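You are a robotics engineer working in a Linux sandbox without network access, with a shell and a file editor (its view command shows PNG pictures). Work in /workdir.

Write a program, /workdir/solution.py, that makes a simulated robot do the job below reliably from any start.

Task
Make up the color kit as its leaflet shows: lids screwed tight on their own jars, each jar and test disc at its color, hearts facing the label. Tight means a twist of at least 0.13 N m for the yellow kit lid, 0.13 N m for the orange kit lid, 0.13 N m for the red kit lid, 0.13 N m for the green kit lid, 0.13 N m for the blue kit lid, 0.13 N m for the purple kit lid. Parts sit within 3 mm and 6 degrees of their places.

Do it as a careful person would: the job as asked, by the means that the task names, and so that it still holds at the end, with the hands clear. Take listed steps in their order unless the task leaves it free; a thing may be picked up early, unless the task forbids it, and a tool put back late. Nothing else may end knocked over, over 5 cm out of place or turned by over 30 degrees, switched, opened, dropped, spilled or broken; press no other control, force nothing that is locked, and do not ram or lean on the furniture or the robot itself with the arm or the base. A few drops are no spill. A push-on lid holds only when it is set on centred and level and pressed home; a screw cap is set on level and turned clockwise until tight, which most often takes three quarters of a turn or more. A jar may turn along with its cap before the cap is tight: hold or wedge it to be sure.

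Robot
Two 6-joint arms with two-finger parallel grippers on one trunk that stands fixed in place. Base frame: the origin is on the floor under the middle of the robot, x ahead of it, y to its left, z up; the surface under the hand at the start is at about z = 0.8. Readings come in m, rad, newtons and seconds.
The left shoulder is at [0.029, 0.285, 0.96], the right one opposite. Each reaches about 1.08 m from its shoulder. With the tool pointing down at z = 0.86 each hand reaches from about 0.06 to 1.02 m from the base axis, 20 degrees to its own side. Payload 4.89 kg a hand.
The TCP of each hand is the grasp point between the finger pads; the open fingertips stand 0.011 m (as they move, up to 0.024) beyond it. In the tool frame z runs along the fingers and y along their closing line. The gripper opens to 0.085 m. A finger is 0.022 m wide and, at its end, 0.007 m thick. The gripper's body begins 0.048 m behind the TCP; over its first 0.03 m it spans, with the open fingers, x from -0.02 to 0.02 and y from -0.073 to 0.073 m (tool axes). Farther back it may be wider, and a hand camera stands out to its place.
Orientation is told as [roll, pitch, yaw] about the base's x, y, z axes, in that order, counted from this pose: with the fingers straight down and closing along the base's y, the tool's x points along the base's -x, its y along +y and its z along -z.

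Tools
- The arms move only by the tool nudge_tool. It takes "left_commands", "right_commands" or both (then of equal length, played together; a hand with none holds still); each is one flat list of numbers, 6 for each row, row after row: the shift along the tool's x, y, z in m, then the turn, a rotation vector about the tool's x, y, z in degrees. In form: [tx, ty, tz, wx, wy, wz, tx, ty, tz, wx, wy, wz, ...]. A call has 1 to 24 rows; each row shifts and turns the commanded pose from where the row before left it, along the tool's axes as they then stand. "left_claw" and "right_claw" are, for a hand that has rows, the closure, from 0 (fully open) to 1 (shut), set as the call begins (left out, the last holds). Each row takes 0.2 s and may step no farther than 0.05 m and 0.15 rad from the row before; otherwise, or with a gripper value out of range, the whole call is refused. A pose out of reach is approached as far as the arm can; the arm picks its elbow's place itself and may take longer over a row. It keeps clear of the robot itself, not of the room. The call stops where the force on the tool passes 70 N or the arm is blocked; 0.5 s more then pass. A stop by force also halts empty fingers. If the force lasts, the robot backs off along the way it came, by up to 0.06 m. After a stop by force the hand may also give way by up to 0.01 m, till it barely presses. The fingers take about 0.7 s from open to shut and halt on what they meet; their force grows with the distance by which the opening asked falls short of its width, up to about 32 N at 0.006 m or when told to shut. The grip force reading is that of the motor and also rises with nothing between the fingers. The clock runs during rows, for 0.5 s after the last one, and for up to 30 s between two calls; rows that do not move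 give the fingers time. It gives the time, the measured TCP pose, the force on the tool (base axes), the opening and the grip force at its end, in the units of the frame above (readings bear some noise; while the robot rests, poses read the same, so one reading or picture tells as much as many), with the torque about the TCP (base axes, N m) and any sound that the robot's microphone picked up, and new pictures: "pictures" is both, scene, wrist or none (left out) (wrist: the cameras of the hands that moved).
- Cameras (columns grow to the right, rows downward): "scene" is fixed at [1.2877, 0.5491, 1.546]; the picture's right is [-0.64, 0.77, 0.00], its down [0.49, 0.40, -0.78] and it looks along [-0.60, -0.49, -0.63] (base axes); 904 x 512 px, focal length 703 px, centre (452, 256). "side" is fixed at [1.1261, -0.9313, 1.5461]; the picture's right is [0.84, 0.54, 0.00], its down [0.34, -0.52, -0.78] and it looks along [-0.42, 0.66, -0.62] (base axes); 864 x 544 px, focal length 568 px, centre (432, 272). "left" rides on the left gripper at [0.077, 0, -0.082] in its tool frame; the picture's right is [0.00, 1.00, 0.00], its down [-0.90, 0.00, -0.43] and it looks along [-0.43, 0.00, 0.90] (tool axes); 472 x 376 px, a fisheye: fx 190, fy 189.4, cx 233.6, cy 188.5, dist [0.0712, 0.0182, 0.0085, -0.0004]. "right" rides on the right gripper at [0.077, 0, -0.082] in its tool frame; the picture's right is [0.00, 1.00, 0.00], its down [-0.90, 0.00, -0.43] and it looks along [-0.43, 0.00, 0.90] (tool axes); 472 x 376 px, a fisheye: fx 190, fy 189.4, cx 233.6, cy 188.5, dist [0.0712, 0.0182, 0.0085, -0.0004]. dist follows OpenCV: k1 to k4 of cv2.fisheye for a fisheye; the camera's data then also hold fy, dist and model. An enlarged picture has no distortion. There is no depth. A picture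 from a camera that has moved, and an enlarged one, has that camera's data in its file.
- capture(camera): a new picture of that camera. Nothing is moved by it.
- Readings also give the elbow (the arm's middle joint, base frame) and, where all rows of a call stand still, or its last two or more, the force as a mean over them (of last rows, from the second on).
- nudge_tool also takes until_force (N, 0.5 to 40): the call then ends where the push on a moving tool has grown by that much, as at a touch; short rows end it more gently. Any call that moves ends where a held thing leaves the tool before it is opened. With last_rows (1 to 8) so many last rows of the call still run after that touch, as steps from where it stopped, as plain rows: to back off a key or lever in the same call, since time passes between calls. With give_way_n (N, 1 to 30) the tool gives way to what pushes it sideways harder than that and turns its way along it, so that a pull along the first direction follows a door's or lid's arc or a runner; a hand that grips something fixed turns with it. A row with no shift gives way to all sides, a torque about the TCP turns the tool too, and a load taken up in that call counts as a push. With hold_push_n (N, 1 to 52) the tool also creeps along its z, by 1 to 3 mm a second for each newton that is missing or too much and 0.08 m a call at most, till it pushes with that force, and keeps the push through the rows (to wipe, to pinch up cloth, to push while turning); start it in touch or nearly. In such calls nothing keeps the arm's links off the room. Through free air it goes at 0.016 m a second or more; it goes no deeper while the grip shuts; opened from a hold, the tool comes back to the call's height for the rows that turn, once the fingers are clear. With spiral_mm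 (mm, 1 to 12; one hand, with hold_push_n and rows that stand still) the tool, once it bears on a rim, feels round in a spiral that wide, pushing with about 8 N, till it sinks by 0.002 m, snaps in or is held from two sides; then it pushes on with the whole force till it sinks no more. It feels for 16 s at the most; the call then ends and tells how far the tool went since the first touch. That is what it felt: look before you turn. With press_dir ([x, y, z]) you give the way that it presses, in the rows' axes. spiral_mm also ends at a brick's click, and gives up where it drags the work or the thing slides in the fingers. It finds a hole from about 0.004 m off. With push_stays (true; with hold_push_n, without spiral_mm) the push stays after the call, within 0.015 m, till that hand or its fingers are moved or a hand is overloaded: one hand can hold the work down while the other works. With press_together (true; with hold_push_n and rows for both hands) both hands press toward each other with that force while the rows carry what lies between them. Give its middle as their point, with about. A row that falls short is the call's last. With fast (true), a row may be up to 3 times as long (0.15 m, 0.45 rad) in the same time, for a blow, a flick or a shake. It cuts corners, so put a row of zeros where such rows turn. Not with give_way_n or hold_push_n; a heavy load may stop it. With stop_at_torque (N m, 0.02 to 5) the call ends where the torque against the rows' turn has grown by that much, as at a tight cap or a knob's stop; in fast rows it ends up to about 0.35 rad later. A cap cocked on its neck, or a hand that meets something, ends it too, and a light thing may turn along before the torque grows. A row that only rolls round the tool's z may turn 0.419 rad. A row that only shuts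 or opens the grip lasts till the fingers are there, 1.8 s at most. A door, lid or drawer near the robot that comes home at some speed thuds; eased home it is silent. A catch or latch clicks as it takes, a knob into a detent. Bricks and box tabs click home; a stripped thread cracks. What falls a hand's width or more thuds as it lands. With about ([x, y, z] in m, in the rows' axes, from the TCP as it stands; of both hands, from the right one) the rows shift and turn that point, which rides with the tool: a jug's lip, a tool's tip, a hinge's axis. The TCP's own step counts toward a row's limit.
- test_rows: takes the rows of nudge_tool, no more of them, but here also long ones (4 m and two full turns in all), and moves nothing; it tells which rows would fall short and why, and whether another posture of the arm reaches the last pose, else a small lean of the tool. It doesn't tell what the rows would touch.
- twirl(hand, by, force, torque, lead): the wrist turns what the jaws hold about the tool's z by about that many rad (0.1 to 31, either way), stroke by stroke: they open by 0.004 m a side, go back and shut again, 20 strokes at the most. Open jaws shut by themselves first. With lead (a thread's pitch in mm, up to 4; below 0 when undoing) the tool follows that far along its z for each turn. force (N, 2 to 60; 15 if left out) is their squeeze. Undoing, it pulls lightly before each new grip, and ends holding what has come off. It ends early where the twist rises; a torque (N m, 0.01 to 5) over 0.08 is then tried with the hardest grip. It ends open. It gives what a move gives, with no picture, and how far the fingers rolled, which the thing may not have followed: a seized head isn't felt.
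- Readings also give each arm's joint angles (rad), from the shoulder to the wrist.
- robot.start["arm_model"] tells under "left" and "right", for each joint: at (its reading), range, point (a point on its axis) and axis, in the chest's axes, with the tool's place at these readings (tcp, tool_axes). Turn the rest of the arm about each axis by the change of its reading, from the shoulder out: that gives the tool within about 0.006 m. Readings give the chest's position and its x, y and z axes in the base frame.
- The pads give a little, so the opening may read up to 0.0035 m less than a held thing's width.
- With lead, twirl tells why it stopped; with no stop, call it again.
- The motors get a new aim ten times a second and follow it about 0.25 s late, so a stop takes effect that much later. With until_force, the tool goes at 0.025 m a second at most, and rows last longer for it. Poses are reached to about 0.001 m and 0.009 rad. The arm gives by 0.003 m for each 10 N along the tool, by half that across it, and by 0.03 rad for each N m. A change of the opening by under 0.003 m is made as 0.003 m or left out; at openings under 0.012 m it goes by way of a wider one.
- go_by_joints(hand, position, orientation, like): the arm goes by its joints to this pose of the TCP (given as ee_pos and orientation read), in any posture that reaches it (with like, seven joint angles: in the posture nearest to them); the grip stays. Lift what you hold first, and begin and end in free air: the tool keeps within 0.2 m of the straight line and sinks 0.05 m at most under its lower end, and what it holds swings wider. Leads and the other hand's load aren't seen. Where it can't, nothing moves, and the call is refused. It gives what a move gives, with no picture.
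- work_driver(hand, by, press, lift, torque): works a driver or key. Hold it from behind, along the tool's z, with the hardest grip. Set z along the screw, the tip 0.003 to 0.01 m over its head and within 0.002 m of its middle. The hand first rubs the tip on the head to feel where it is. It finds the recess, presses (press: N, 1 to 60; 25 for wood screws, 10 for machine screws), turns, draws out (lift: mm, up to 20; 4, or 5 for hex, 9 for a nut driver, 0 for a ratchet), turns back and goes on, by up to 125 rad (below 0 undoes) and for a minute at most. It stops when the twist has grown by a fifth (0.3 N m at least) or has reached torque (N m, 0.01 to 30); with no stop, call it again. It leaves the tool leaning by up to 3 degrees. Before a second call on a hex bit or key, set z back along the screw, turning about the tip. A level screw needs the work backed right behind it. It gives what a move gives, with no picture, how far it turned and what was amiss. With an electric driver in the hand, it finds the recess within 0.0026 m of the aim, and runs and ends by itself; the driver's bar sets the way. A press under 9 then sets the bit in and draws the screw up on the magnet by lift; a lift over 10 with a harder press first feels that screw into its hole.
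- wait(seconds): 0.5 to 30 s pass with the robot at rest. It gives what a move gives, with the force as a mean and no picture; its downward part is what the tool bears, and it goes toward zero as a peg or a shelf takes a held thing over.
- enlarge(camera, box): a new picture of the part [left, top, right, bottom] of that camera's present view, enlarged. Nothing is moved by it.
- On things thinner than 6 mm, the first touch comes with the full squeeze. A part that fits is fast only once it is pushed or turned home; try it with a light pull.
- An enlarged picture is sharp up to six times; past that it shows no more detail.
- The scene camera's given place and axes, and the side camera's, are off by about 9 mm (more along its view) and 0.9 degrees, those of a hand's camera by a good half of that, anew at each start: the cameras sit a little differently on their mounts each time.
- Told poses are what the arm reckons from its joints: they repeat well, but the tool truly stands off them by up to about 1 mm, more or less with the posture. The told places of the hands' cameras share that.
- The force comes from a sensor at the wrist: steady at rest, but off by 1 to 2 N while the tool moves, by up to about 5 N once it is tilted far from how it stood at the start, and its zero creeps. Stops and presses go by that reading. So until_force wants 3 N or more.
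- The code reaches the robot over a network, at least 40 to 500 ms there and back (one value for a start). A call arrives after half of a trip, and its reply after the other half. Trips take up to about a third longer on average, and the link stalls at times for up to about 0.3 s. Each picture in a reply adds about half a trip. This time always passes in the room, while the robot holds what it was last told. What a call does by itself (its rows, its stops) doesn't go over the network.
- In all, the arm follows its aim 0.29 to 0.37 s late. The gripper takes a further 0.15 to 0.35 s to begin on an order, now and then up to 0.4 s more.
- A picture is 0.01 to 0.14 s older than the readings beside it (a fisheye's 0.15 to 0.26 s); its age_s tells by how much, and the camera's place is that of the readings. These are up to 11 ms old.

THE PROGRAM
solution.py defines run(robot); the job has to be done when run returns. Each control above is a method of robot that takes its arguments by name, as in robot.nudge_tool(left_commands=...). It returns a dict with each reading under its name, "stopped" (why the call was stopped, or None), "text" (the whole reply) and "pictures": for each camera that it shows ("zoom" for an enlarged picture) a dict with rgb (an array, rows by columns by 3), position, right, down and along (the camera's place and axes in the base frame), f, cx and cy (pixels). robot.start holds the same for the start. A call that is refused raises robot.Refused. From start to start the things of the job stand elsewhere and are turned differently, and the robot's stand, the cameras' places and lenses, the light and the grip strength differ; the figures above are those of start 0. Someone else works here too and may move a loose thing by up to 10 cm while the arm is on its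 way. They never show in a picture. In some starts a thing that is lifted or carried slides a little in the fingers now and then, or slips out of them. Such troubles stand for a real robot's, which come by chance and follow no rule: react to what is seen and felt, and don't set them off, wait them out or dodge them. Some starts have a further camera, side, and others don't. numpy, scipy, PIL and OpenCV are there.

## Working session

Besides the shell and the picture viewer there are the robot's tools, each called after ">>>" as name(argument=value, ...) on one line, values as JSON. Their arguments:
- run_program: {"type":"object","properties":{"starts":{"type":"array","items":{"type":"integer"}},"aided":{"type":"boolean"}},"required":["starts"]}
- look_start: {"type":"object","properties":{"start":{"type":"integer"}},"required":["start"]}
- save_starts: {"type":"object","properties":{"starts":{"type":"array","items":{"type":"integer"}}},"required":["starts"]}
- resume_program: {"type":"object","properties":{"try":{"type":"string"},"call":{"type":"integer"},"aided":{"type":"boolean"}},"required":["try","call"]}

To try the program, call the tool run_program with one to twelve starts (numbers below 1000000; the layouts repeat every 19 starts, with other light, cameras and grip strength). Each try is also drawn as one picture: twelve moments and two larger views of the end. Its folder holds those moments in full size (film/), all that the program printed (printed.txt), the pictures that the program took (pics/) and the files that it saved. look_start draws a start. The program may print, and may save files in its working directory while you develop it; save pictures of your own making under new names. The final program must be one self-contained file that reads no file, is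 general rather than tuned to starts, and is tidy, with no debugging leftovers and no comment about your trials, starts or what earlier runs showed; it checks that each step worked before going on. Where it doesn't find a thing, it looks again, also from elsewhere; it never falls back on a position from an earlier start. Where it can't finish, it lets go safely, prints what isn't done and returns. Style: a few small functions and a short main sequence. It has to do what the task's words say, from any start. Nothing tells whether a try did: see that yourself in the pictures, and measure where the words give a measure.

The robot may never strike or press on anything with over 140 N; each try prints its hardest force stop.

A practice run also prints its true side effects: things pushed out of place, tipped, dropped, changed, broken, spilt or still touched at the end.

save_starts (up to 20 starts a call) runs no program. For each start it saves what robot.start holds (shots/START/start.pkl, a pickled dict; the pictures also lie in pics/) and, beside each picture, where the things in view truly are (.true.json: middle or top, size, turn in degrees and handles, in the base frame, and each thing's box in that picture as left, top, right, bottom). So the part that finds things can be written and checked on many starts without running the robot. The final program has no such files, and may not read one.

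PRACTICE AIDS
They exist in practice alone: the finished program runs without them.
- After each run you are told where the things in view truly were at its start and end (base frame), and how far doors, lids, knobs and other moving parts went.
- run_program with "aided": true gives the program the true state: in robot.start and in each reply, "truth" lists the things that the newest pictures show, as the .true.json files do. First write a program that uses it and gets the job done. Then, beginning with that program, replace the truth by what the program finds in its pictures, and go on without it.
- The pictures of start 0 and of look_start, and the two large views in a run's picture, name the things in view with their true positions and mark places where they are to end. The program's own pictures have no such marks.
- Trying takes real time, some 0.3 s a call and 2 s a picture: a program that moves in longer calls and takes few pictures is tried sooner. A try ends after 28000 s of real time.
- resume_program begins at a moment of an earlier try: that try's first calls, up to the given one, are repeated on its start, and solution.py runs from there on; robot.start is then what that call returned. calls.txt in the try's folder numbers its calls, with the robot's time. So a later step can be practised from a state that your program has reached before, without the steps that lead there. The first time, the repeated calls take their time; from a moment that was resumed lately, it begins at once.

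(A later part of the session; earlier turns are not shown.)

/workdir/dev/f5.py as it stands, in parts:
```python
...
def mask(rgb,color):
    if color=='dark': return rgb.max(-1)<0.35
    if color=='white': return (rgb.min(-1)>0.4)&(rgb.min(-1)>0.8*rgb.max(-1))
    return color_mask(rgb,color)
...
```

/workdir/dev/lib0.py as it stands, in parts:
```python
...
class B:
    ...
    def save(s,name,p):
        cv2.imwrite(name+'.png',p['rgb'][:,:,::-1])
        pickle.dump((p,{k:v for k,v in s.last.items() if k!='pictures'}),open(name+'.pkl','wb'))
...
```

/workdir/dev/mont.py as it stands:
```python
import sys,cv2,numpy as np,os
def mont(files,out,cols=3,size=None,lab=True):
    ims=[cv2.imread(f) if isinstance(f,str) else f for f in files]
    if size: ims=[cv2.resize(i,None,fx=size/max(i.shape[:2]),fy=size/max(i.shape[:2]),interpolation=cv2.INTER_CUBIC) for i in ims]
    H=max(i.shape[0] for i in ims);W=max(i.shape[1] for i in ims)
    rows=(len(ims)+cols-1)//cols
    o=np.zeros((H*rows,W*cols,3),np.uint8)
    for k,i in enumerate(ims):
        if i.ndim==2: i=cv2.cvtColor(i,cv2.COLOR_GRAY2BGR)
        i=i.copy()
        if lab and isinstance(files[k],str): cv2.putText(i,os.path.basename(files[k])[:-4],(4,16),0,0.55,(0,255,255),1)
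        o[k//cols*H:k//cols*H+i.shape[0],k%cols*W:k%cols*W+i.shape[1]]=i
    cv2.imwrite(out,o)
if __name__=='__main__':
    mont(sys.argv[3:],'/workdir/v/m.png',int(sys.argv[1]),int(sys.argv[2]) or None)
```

View /workdir/v/m.png

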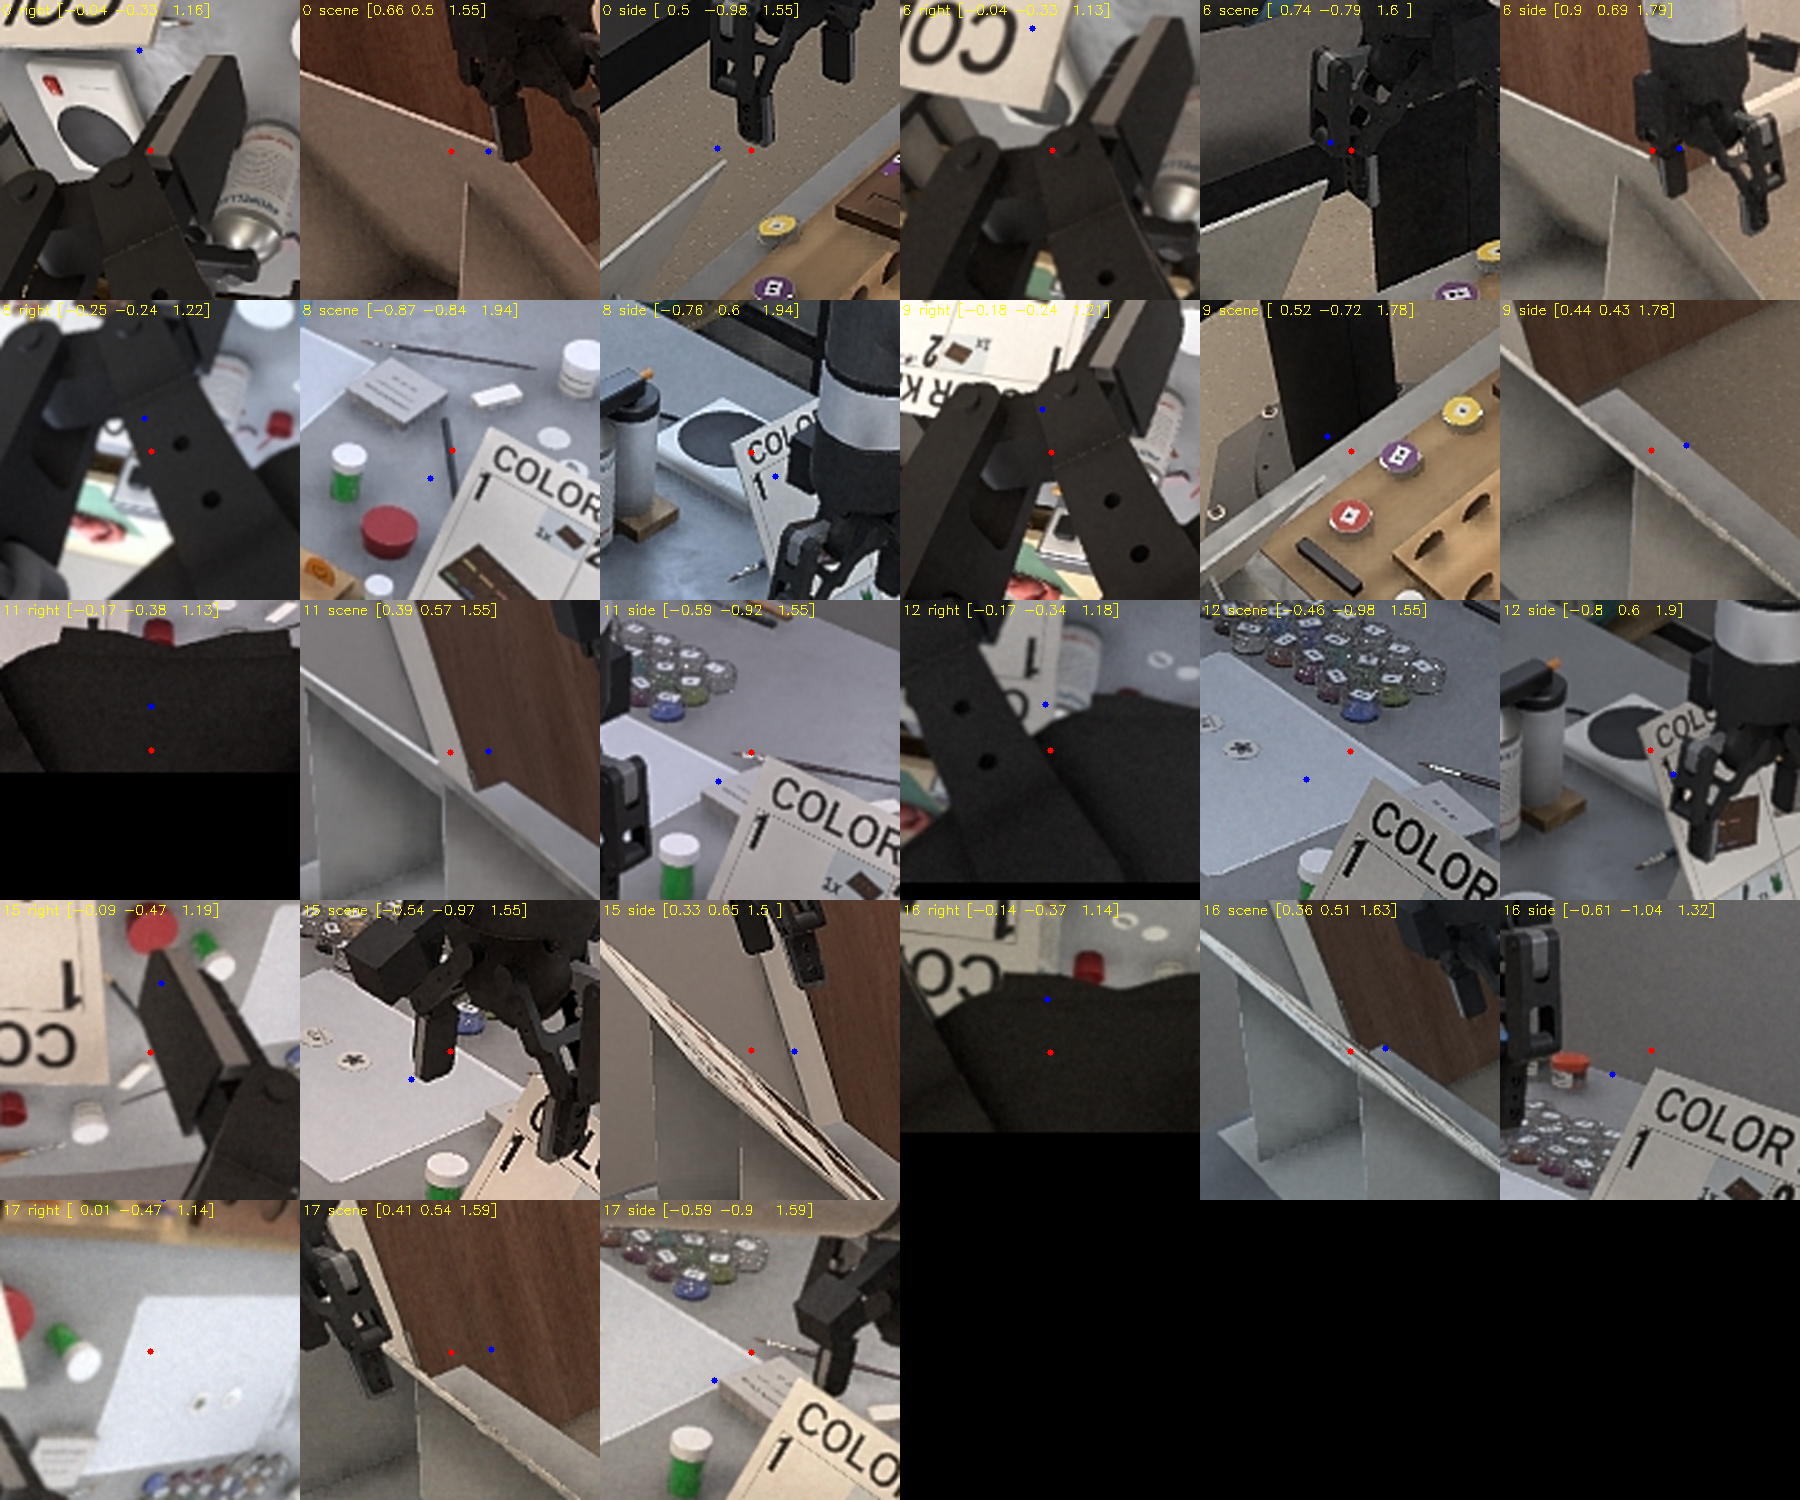

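```bash
cd /workdir; cp dev/core.py dev/core_old.py; cat > dev/p1.py <<'E'
"""Makes up the color kit as its leaflet shows: jars, lids, test discs, graphite block and bottle.

The hand cameras are calibrated on the rack's labels. Each part is then found, measured, carried
to its place and checked there; a part that is not in its place is found and placed again.
"""
import itertools
from collections import namedtuple

import cv2
import numpy as np
from scipy.optimize import least_squares
from scipy.spatial.transform import Rotation

UP = np.array([0.0, 0.0, 1.0])
LEVEL = np.eye(3)
TOOL_DOWN = np.diag([-1.0, 1.0, -1.0])
CAMERA_IN_TOOL = np.array([0.077, 0.0, -0.082])
FULL_OPENING = 0.085
TABLE_TOP = 0.8

# Hue from, hue to (degrees) and least saturation of each color, in the leaflet's order.
HUES = {'purple': (262, 325, 0.2), 'blue': (214, 245, 0.3), 'green': (85, 155, 0.22),
        'red': (-14, 13, 0.45), 'orange': (20, 39, 0.56), 'yellow': (42, 68, 0.4)}

# The rack's frame lies in the middle of its top; x points from a label to its jar.
RACK_TOP = TABLE_TOP + 0.021
RACK_HALF = np.array([0.085, 0.116])
POCKETS = {'purple': (-0.025, -0.028), 'blue': (-0.025, 0.028), 'green': (-0.025, 0.084),
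           'red': (0.0535, -0.028), 'orange': (0.0535, 0.028), 'yellow': (0.0535, 0.084)}
LABELS = {color: np.array([x - 0.0477, y, 0.0]) for color, (x, y) in POCKETS.items()}


class Trouble(Exception):
    """A step did not work out."""


# ---------------------------------------------------------------- geometry

class Frame(namedtuple('Frame', 'centre axes')):
    """Where a thing is: its middle, and its axes as columns."""

    def point(self, local):
        return self.centre + np.asarray(local) @ self.axes.T

    def local(self, points):
        return (points - self.centre) @ self.axes

    def carry(self, inner):
        return Frame(self.point(inner.centre), self.axes @ inner.axes)

    def inverse(self):
        return Frame(-self.centre @ self.axes, self.axes.T)

    @property
    def lean(self):
        return lean_to(self.axes[:, 2])

    @property
    def tilt(self):
        return np.linalg.norm(self.lean)

    @property
    def yaw(self):
        x, y, _ = turn(-self.lean) @ self.axes[:, 0]
        return np.arctan2(y, x)


def unit(vector):
    return vector / np.linalg.norm(vector)


def turn(rotvec):
    return Rotation.from_rotvec(rotvec).as_matrix()


def heading(angle):
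    return np.array([np.cos(angle), np.sin(angle), 0.0])


def wrap(angle, period=2 * np.pi):
    return (angle + period / 2) % period - period / 2


def lean_to(axis):
    """The shortest rotation vector that takes the vertical to this axis."""
    normal = np.cross(UP, axis)
    return normal / max(np.linalg.norm(normal), 1e-9) * np.arccos(np.clip(axis[2], -1, 1))


def facing(axis, toward):
    """Axes with z along this axis and x turned toward that direction."""
    y = unit(np.cross(axis, toward))
    return np.c_[np.cross(y, axis), y, axis]


def level_grid(centre, half, step):
    x, y = (np.arange(-h, h, step) for h in half)
    return centre + x[:, None, None] * LEVEL[0] + y[None, :, None] * LEVEL[1]


# ---------------------------------------------------------------- outlines
# An outline maps a color (None for the part's own) to rows of a point and its outward direction.

def arc(radius, z, first, last, outward=None):
    angles = np.radians(np.arange(first, last + 1, 7))
    ring = np.c_[np.cos(angles), np.sin(angles), 0 * angles]
    return np.c_[ring * radius + z * UP, ring if outward is None else np.tile(outward, (len(ring), 1))]


def edge(first, last, outward):
    return np.c_[np.linspace(first, last, 10), np.tile(outward, (10, 1))]


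def flanks(radius, low, high):
    return np.vstack([edge((0, s * radius, low), (0, s * radius, high), (0, s, 0)) for s in (-1, 1)])


def rectangle(centre, x, y):
    rows = [edge((s * x, -0.8 * y, 0), (s * x, 0.8 * y, 0), (s, 0, 0)) for s in (-1, 1)]
    rows += [edge((-0.8 * x, s * y, 0), (0.8 * x, s * y, 0), (0, s, 0)) for s in (-1, 1)]
    return np.vstack(rows) + np.r_[centre, 0, 0, 0]


LABEL_OUTLINE = {None: rectangle((0, -0.011, 0), 0.006, 0.011), 'white': rectangle((0, 0.011, 0), 0.006, 0.011)}


# ---------------------------------------------------------------- pictures

class View:
    """A hand camera's picture, white-balanced, with the camera's corrected place."""

    def __init__(self, picture, gains, mount):
        self.data = picture
        self.rgb = np.clip(picture['rgb'] * (gains / 255), 0, 1).astype(np.float32)
        self.remount(mount)

    def remount(self, mount):
        told = np.array([self.data[k] for k in ('right', 'down', 'along')]).T
        self.eye = Frame(self.data['position'] + told @ mount[:3], told @ turn(mount[3:]))
        return self

    def project(self, points):
        lens, seen = self.data, self.eye.local(points)
        if 'dist' in lens:
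            off_axis = np.maximum(np.hypot(seen[..., 0], seen[..., 1]), 1e-9)
            angle = np.arctan2(off_axis, seen[..., 2])
            scale = angle * np.polyval(np.r_[lens['dist'][::-1], 1], angle ** 2) / off_axis
        else:
            scale = 1 / np.maximum(seen[..., 2], 1e-3)
        focus, middle = (lens['f'], lens.get('fy', lens['f'])), (lens['cx'] - 0.5, lens['cy'] - 0.5)
        return seen[..., :2] * scale[..., None] * focus + middle

    def pixels_per_metre(self, points):
        return self.data['f'] / self.eye.local(points)[..., 2]

    def sample(self, points):
        return pixels_at(self.rgb, self.project(points))


def pixels_at(image, uv):
    return cv2.remap(image, uv.astype(np.float32), None, cv2.INTER_LINEAR)


def white_balance(picture):
    """Channel gains that make the table, the commonest near-neutral surface, gray."""
    points = level_grid((0.72, 0.1, TABLE_TOP), (0.28, 0.5), 0.004)
    rgb = cv2.blur(View(picture, np.ones(3), np.zeros(6)).sample(points), (2, 2)).reshape(-1, 3)
    chroma = np.log(rgb[(rgb.min(1) > 0.2) & (rgb.max(1) < 0.96)])
    chroma -= chroma.mean(1, keepdims=True)
    gray = np.zeros(3)
    for radius in (0.3, 0.15, 0.1, 0.06, 0.04):
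        near = np.linalg.norm(chroma - gray, axis=1) < radius
        if near.any():
            gray = np.median(chroma[near], 0)
    return np.exp(-gray)


def color_mask(rgb, color):
    hue, saturation, value = cv2.split(cv2.cvtColor(rgb, cv2.COLOR_RGB2HSV))
    if color == 'white':
        return (saturation < 0.22) & (value > 0.35)
    if color == 'graphite':
        return (saturation * value < 0.09) & (value < 0.36) & (value > 0)
    low, high, least = HUES[color]
    bright = value > (0.4 if color in ('orange', 'yellow') else 0.15)
    return ((hue - low) % 360 < high - low) & (saturation > least) & bright


def patches(mask, points, least, most):
    """Frames of the mask's patches whose pixel count lies in this range, with y along their length."""
    count, labels, stats, _ = cv2.connectedComponentsWithStats(mask.astype(np.uint8))
    for number in range(1, count):
        if least < stats[number, cv2.CC_STAT_AREA] < most:
            inside = points[labels == number]
            across = np.linalg.eigh(np.cov(inside[:, :2].T))[1][:, 0]
            yield Frame(inside.mean(0), facing(UP, np.r_[across, 0]))


def outline_samples(view, outline, color, guess):
    """A function that gives, for changes of the guess, the pixels just inside and outside the outline."""
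    layers = [(cv2.GaussianBlur(np.dstack([view.rgb, color_mask(view.rgb, shade or color)]), (0, 0), 0.8), rows)
              for shade, rows in outline.items()]
    scale = view.pixels_per_metre(guess.centre)

    def samples(changes, gap):
        centres, axes = guess.centre + changes[:, None, :3], (guess.axes @ turn(changes[:, 3:])).transpose(0, 2, 1)
        for image, rows in layers:
            uv = view.project(centres + rows[:, :3] @ axes)
            out = view.project(centres + (rows[:, :3] + 1e-4 * rows[:, 3:]) @ axes) - uv
            out *= max(gap * scale, 1.0) / (np.linalg.norm(out, axis=-1, keepdims=True) + 1e-9)
            yield pixels_at(image, uv - out), pixels_at(image, uv + out)
    return samples


def likeness(inner, outer):
    """Near 1 where the inside is evenly of the wanted color and the outside is not."""
    shade = inner[..., :3].mean(1, keepdims=True)
    near, far = (np.linalg.norm(side[..., :3] - shade, axis=-1) for side in (inner, outer))
    return ((far - near) / (far + near + 0.08) * inner[..., 3]).mean(1)


def contrast(inner, outer):
    return np.sqrt(np.linalg.norm((inner - outer)[..., :3], axis=-1)).mean(1)


def fit_outline(view, outline, color, guess, spread, count=300):
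    """The frame near the guess in which the outline best follows the picture, and how well (0 to 1).

    A cross-entropy search over shift and turn, from coarse color regions down to sharp edges.
    """
    samples = outline_samples(view, outline, color, guess)
    random, mean, cover = np.random.default_rng(0), np.zeros(6), np.diag(np.square(spread))
    for measure, gaps in ((likeness, np.geomspace(0.0025, 0.0004, 28)), (contrast, [0.0003] * 14)):
        for gap in gaps:
            changes = random.multivariate_normal(mean, cover, count, check_valid='ignore')
            scores = sum(measure(*pair) for pair in samples(changes, gap))
            best = changes[np.argsort(-scores)[:count // 8]]
            cover, mean = (cover + (best - mean).T @ (best - mean) / len(best)) / 2, best.mean(0)
        cover *= 9
    score = min(likeness(*pair)[0] for pair in samples(mean[None], 0.0006))
    return Frame(guess.centre + mean[:3], guess.axes @ turn(mean[3:])), score


# ---------------------------------------------------------------- the rack

def rack_at(x, y, yaw):
    return Frame(np.array([x, y, RACK_TOP]), turn(yaw * UP))


def spot_rack(view):
    """The rack's rough frame, from the pattern that the colored halves of its labels make."""
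    points = level_grid((0.62, 0.0, RACK_TOP), (0.3, 0.4), 0.001)
    rgb = view.sample(points)
    found = {c: [complex(*p.centre[:2]) for p in patches(color_mask(rgb, c), points, 60, 450)] for c in LABELS}
    model = {c: complex(x, y - 0.011) for c, (x, y, _) in LABELS.items()}
    best = []
    for a, b in itertools.combinations(LABELS, 2):
        for p, q in itertools.product(found[a], found[b]):
            spin = (q - p) / (model[b] - model[a])
            if abs(abs(spin) - 1) < 0.08:
                pairs = [(model[c], r) for c in LABELS for r in found[c]
                         if abs(p + spin * (model[c] - model[a]) - r) < 0.006]
                best = max(best, pairs, key=len)
    if len(best) < 4:
        return None
    model, seen = np.array(best).T
    yaw = np.angle(np.vdot(model - model.mean(), seen - seen.mean()))
    centre = seen.mean() - np.exp(1j * yaw) * model.mean()
    return rack_at(centre.real, centre.imag, yaw)


def read_labels(view, rack):
    """Pixels of the middles of those labels that show clearly near their places on this rack."""
    marks = {}
    for color, place in LABELS.items():
        guess = Frame(rack.point(place), rack.axes)
        label, score = fit_outline(view, LABEL_OUTLINE, color, guess, [0.002, 0.002, 0.001, 0, 0, 0.01], 120)
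        if score > 0.45:
            marks[color] = view.project(label.centre)
    return marks


def label_errors(view, rack, marks):
    """How far the seen labels lie from the rack's, in mm."""
    points = rack.point([LABELS[color] for color in marks])
    return ((view.project(points) - list(marks.values())) * 1000 / view.pixels_per_metre(points)[:, None]).ravel()


def fit_rack(view, rack, marks):
    fit = least_squares(lambda x: label_errors(view, rack_at(*x), marks), [*rack.centre[:2], rack.yaw],
                        loss='soft_l1', f_scale=0.3, x_scale=0.01)
    return rack_at(*fit.x)


def fit_mount(sightings, rack):
    """The camera's true seat on the hand, from pictures of the labels, and the misfit in mm."""
    def errors(x):
        seen = [label_errors(view.remount(x[3:]), rack_at(*x[:3]), marks) for view, marks in sightings]
        return np.concatenate(seen + [x[3:6] / 0.05, x[6:] / 0.1])

    fit = least_squares(errors, np.r_[rack.centre[:2], rack.yaw, np.zeros(6)],
                        loss='soft_l1', f_scale=0.3, x_scale=0.01)
    return fit.x[3:], np.sqrt(np.mean(fit.fun ** 2))
E
cat > dev/d1.py <<'E'
import sys,pickle,numpy as np,time
sys.path.insert(0,'/workdir/dev')
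from p1 import *
from mont import mont
np.set_printoptions(suppress=True,linewidth=200)
def load(f):
    d=pickle.load(open(f,'rb')); v=View(d['pic'],d['gains'],d['mount']); v.d=d; return v
E
cat > dev/c6.py <<'E'
from d1 import *
num=den=0;res={c:[] for c in POCKETS}
for s,a,ks in ((0,'l',range(4)),(0,'r',range(6)),(6,'l',range(6)),(6,'r',range(6)),(10,'l',range(6)),(10,'r',range(6)),(15,'l',range(6))):
    views=[load(f'runs/011_start{s}/{a}cal{k}.pkl').remount(np.zeros(6)) for k in ks]
    t0=time.time();S=[(v,read_labels(v,spot_rack(v))) for v in views];t0=time.time()-t0
    r=spot_rack(views[0])
    print(s,a,[len(m) for v,m in S],[round(fit_outline(views[2],LABEL_OUTLINE,c,Frame(spot_rack(views[2]).point(p),r.axes),[0.002,0.002,0.001,0,0,0.01],120)[1],2).item() for c,p in LABELS.items()],round(t0,1))
    S=[x for x in S if x[1]]
    m4,e4=fit_mount(S[:4],r); m,e=fit_mount(S,r)
    G=[fit_rack(v.remount(m),r,k) for v,k in S]; g=rack_at(*np.mean([[*q.centre[:2],q.yaw] for q in G],0))
    t=[t for t in views[0].d['readings']['truth'] if 'rack' in t['name']][0]
    print('   ',(g.centre[:2]-t['centre'][:2]).round(4),np.degrees([q.yaw for q in G]).round(2),t['yaw'],(m[:3]*1000).round(1),np.degrees(m[3:]).round(2),e.round(3),'4views',((m4-m)*1000).round(1))
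    for (v,k),q in zip(S,G):
        for c,uv in k.items():
            d=least_squares(lambda d:v.project(q.point(LABELS[c]+[d[0],d[1],0]))-uv,[0,0],x_scale=1e-3).x; res[c].append(d)
        im=v.sample(q.point(level_grid((0,0,0),(0.09,0.12),0.0001))); ok=(im.sum(-1,keepdims=True)>0); num=num+im*ok; den=den+ok
for c in res: print(c,(np.mean(res[c],0)*1000).round(2),(np.std(res[c],0)*1000).round(2))
avg=num/np.maximum(den,1); np.save('v/avg.npy',avg); cv2.imwrite('v/m.png',cv2.resize(np.clip(avg[::-1,::-1,::-1]*400,0,255).astype(np.uint8),None,fx=0.6,fy=0.6,interpolation=cv2.INTER_AREA))
E
python3 dev/c6.py
```

```text
0 l [6, 6, 6, 5] [0.4699999988079071, 0.6100000143051147, 0.6100000143051147, 0.5, 0.6399999856948853, 0.6000000238418579] 3.0
    [0.0006 0.0003] [0.35 0.31 0.31 0.4 ] -90.0 [-0.7  2.  -7.6] [-0.01  0.69  0.39] 0.166 4views [0. 0. 0. 0. 0. 0.]
0 r [5, 6, 5, 4, 5, 6] [0.6299999952316284, 0.699999988079071, -0.10999999940395355, 0.6700000166893005, 0.6700000166893005, 0.6200000047683716] 3.7
    [-0.0001  0.0001] [0.43 0.56 0.53 0.6  0.58 0.52] -90.0 [ 2.   2.1 -2.2] [-0.76 -0.3  -0.4 ] 0.169 4views [ 0.2  0.1  0.2  0.4 -2.1  4. ]
6 l [6, 3, 5, 4, 3, 4] [0.44999998807907104, 0.5600000023841858, 0.5400000214576721, 0.44999998807907104, 0.6000000238418579, 0.5400000214576721] 3.6
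    [-0.0001  0.0013] [0.19 0.11 0.21 0.26 0.15 0.08] -90.0 [ 0.9 -0.6 -4.4] [-0.27  0.58  0.53] 0.136 4views [-0.2  0.1  0.1  0.5  1.6 -3.2]
6 r [6, 5, 6, 5, 4, 6] [0.5, 0.6200000047683716, 0.5600000023841858, 0.5099999904632568, 0.6299999952316284, 0.5799999833106995] 3.5
    [-0.0005  0.0008] [ 0.02 -0.13  0.14  0.03  0.09 -0.06] -90.0 [ 1.2 -3.   0.8] [ 0.14 -0.53 -0.57] 0.214 4views [-0.3  0.   0.1  0.1  0.3  3.3]
10 l [6, 5, 5, 5, 3, 4] [0.46000000834465027, 0.5899999737739563, 0.550000011920929, 0.44999998807907104, 0.5699999928474426, 0.5699999928474426] 3.7
    [ 0.0007 -0.0002] [0.68 0.56 0.71 0.81 0.65 0.61] -89.0 [0.3 1.2 4.2] [-0.01  0.25  0.08] 0.14 4views [-0.   0.1 -0.   0.4 -0.2  0.6]
10 r [6, 6, 6, 6, 5, 6] [0.5699999928474426, 0.6899999976158142, 0.6499999761581421, 0.6200000047683716, 0.5600000023841858, 0.5699999928474426] 4.4
    [ 0.0004 -0.0009] [0.76 0.71 0.82 0.8  0.74 0.71] -89.0 [ 6.9 -1.3 -2.8] [0.46 0.25 0.14] 0.173 4views [ 0.1  0.1  0.1  0.5  0.1 -1. ]
15 l [6, 6, 6, 4, 5, 6] [0.6100000143051147, 0.6700000166893005, 0.6299999952316284, 0.6100000143051147, 0.6700000166893005, 0.6200000047683716] 5.0
    [ 0.0003 -0.0003] [-0.08 -0.19 -0.04 -0.09 -0.09 -0.14] -90.0 [ 0.4  1.8 11.9] [-0.16  0.55 -0.02] 0.17 4views [ 0.3  0.2  0.1  1.1 -2.3  3.4]
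purple [-0.14  0.12] [0.06 0.07]
blue [-0.14  0.01] [0.05 0.08]
green [-0.12 -0.12] [0.05 0.08]
red [0.14 0.13] [0.08 0.09]
orange [0.13 0.01] [0.07 0.06]
yellow [ 0.11 -0.14] [0.07 0.08]
```

```bash
cd /workdir; sed -i "s/0\.0535/0.054/g; s/x - 0.0477/x - 0.048/; s/score > 0.45/score > 0.3/" dev/p1.py; python3 dev/c6.py | grep -v '^[0-9]'; cat > dev/c7.py <<'E'
import numpy as np,cv2
a=np.load('v/avg.npy').astype(np.float32); g=a.mean(-1)
X=lambda i:-90+i*0.1; Y=lambda j:-120+j*0.1
def edges(p,c0,thr=0.004):
    d=np.gradient(cv2.GaussianBlur(p[None].astype(np.float32),(0,0),1.2)[0]); k=[i for i in range(1,len(d)-1) if abs(d[i])>thr and abs(d[i])>=abs(d[i-1]) and abs(d[i])>abs(d[i+1])]
    return ' '.join('%.1f%s'%(c0+i*0.1,'+' if d[i]>0 else '-') for i in k)
for y in (-28,28,84):
    j=int((y+120)*10); print('along x at y',y,edges(g[:,j-40:j-10].mean(1),-90,0.002))
for x in (-62,17,-25,54,-70,9):
    i=int((x+90)*10); print('along y at x',x,edges(g[i-5:i+5].mean(0),-120,0.002 if x in(-62,17,-25,54) else 0.012))
j=int((-88.5+120)*10); print('block/bottle x',edges(g[:,j-15:j+15].mean(1),-90,0.0012))
for x in (-30,47.5):
    i=int((x+90)*10); print('along y at x',x,edges(g[i-15:i+15,:700].mean(0),-120,0.0012))
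E
python3 dev/c7.py
```

```text
    [0.0006 0.0003] [0.33 0.29 0.31 0.35] -90.0 [-0.7  2.1 -8.1] [-0.02  0.69  0.41] 0.091 4views [0. 0. 0. 0. 0. 0.]
    [-0.0001  0.0001] [0.24 0.29 0.32 0.33 0.28 0.25] -90.0 [ 2.1  2.2 -2.7] [-0.78 -0.42 -0.15] 0.108 4views [ 0.2  0.1  0.1  0.5 -0.7  0.3]
    [-0.0001  0.0013] [ 0.06 -0.05  0.15  0.14 -0.02 -0.07] -90.0 [ 0.8 -0.4 -4.9] [-0.28  0.57  0.67] 0.088 4views [-0.3 -0.   0.   0.1  3.3 -6.3]
    [-0.0003  0.001 ] [0.29 0.21 0.4  0.26 0.39 0.2 ] -90.0 [ 1.1 -2.9  0.4] [ 0.14 -0.42 -0.81] 0.173 4views [-0.2  0.1 -0.   0.1 -0.8  6. ]
    [ 0.0007 -0.0002] [0.58 0.51 0.65 0.66 0.51 0.49] -89.0 [0.2 1.4 3.6] [-0.    0.23  0.18] 0.085 4views [-0.  -0.  -0.   0.1 -0.1 -0.3]
    [ 0.0005 -0.0008] [0.79 0.76 0.85 0.86 0.72 0.74] -89.0 [ 7.  -1.1 -3.2] [0.47 0.27 0.1 ] 0.112 4views [ 0.2 -0.   0.1  0.2 -0.4  0. ]
    [ 0.0004 -0.0002] [ 0.03 -0.09  0.07  0.   -0.05 -0.05] -90.0 [ 0.3  1.9 11.4] [-0.17  0.6  -0.1 ] 0.113 4views [ 0.4  0.1  0.1  0.9 -3.1  4.4]
purple [-0. -0.] [0.05 0.07]
blue [0.   0.01] [0.03 0.05]
green [0.01 0.  ] [0.04 0.07]
red [ 0.01 -0.01] [0.05 0.07]
orange [-0.  0.] [0.05 0.04]
yellow [-0.02  0.01] [0.05 0.07]
along x at y -28 -84.9- -84.4+ -79.0+ -66.9- -64.2- -63.1- -60.7+ -59.7+ -45.1- -44.0- -42.9+ -42.5+ -42.1+ -40.1+ -7.7- -6.3+ -4.9+ -0.1+ 12.1- 14.8- 15.3- 17.7+ 19.2+ 33.8- 36.7+ 62.2- 67.7- 68.5- 72.0+ 84.5+ 88.7+
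along x at y 28 -84.9- -84.4+ -83.9- -79.0+ -66.9- -64.2- -63.1- -60.7+ -59.7+ -45.1- -44.0- -43.0+ -40.3+ -7.4- -6.3+ -4.9+ 0.0+ 0.8- 11.1+ 12.0- 14.9- 17.7+ 19.3+ 33.8- 36.6+ 62.0- 67.3- 69.1- 72.1+ 84.6+
along x at y 84 -84.9- -84.3+ -83.9- -79.0+ -78.3- -66.9- -64.2- -63.0- -60.7+ -59.7+ -45.1- -44.0- -43.3+ -40.3+ -7.4- -6.2+ -5.0+ -1.0- -0.1+ 0.8- 11.1+ 12.0- 13.0+ 14.8- 17.7+ 19.2+ 33.7- 34.7+ 61.5- 63.8- 65.2- 68.3- 69.0- 72.2+ 73.9+ 84.7+ 89.6+
along y at x -62 -117.1- -116.6+ -115.7- -107.4+ -105.1+ -98.9- -98.5+ -95.6- -94.1- -93.0+ -91.2+ -90.1+ -89.0+ -87.5- -85.6- -80.7- -80.1+ -79.2+ -78.8- -78.0+ -77.0- -71.0- -70.7+ -70.4- -69.9+ -44.5- -43.2- -12.3+ -11.4+ 11.4- 12.6- 43.4+ 44.6+ 67.5- 68.2- 99.0+ 100.5+ 115.7+
along y at x 17 -117.4- -116.9+ -115.5- -111.5- -111.1+ -107.5- -107.2+ -105.5- -105.1+ -104.4- -104.0+ -103.3- -102.8+ -99.5- -99.1+ -93.3- -91.6- -90.9+ -89.6- -89.3+ -88.8- -85.6+ -84.6- -83.3- -82.7+ -80.4- -79.7+ -75.8- -44.5- -43.2- -12.2+ -11.4+ 11.4- 12.6- 43.4+ 44.6+ 67.4- 68.1- 99.0+ 100.5+ 115.2+ 115.6+
along y at x -25 -117.3- -116.8+ -115.4- -112.5- -111.9+ -110.9- -110.5+ -109.7+ -106.2- -103.6+ -101.7+ -100.0- -99.6+ -97.7- -97.2+ -95.6- -94.1- -92.9+ -92.2+ -90.7+ -89.7+ -89.2+ -88.1- -80.7- -80.0+ -76.0+ -70.1+ -48.1- -46.9- -45.1+ -42.8+ -7.7+ 7.8- 8.9- 10.0+ 11.0+ 44.3- 45.1- 46.0- 47.0+ 48.2+ 63.7- 64.5+ 99.4- 100.3- 101.1- 102.7+ 104.2+ 115.4+ 115.9+
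along y at x 54 -117.6- -117.1+ -116.0- -115.0- -114.5+ -114.2- -113.8+ -111.7- -110.8- -109.9+ -109.7+ -102.2- -100.2- -90.4+ -88.7+ -80.8+ -75.2- -73.3+ -59.0- -48.2- -46.7- -45.0+ -43.1+ -7.7+ 7.7- 9.0- 11.1+ 44.9- 45.5- 46.9+ 48.3+ 63.6- 98.6- 101.1- 102.6+ 104.2+ 115.7+
along y at x -70 -117.1- -28.0+ -23.8- -22.0+ -21.3- -20.0+ -14.1- -12.2+ -11.1- -9.6+ -5.9- 5.9+ 28.0+ 31.9- 33.9+ 36.5- 38.5+ 41.8- 43.8+ 44.7- 46.2+ 50.1- 61.9+ 84.0+ 92.0- 94.0+ 96.4- 98.4+ 106.1- 115.7+
along y at x 9 -115.4- -50.1+ -28.0+ -19.6- -17.8+ -17.1- -15.9+ -5.9- 5.9+ 28.0+ 35.9- 37.9+ 40.4- 42.4+ 50.1- 62.0+ 84.0+ 91.8- 93.9+ 96.3- 98.4+ 106.1-
block/bottle x -89.7+ -86.3- -84.8- -83.9+ -67.0- -65.9- -65.1+ -63.3+ -35.2- 2.5- 4.9- 5.7+ 6.9+ 32.3- 33.9+ 36.0+ 36.4+ 53.0- 53.7- 58.2- 59.4+ 61.8+ 63.3+ 64.8+ 65.5+ 65.9- 66.3+ 67.6- 68.0+ 74.2- 77.2+ 78.0+ 79.3+ 81.4- 84.6+ 89.2+
along y at x -30 -117.3- -116.8+ -115.4- -114.9+ -114.1+ -109.5- -99.2- -98.7+ -95.6- -94.9+ -94.1- -92.9+ -92.0+ -91.2+ -90.6+ -89.1+ -88.0- -87.6+ -80.7- -80.0+ -79.4- -79.1+ -76.5- -75.7+ -75.2+ -74.6- -74.3+ -72.6+ -70.1+ -66.6- -66.3+ -64.1- -63.8+
along y at x 47.5 -119.1- -118.3- -117.6- -117.1+ -116.3+ -115.5- -113.5+ -113.1- -112.5+ -109.9- -108.9+ -103.4- -101.8- -94.3+ -93.5+ -91.5+ -90.9+ -89.5+ -89.0+ -87.6+ -81.1- -79.7+ -75.3- -72.1+ -66.8-
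```

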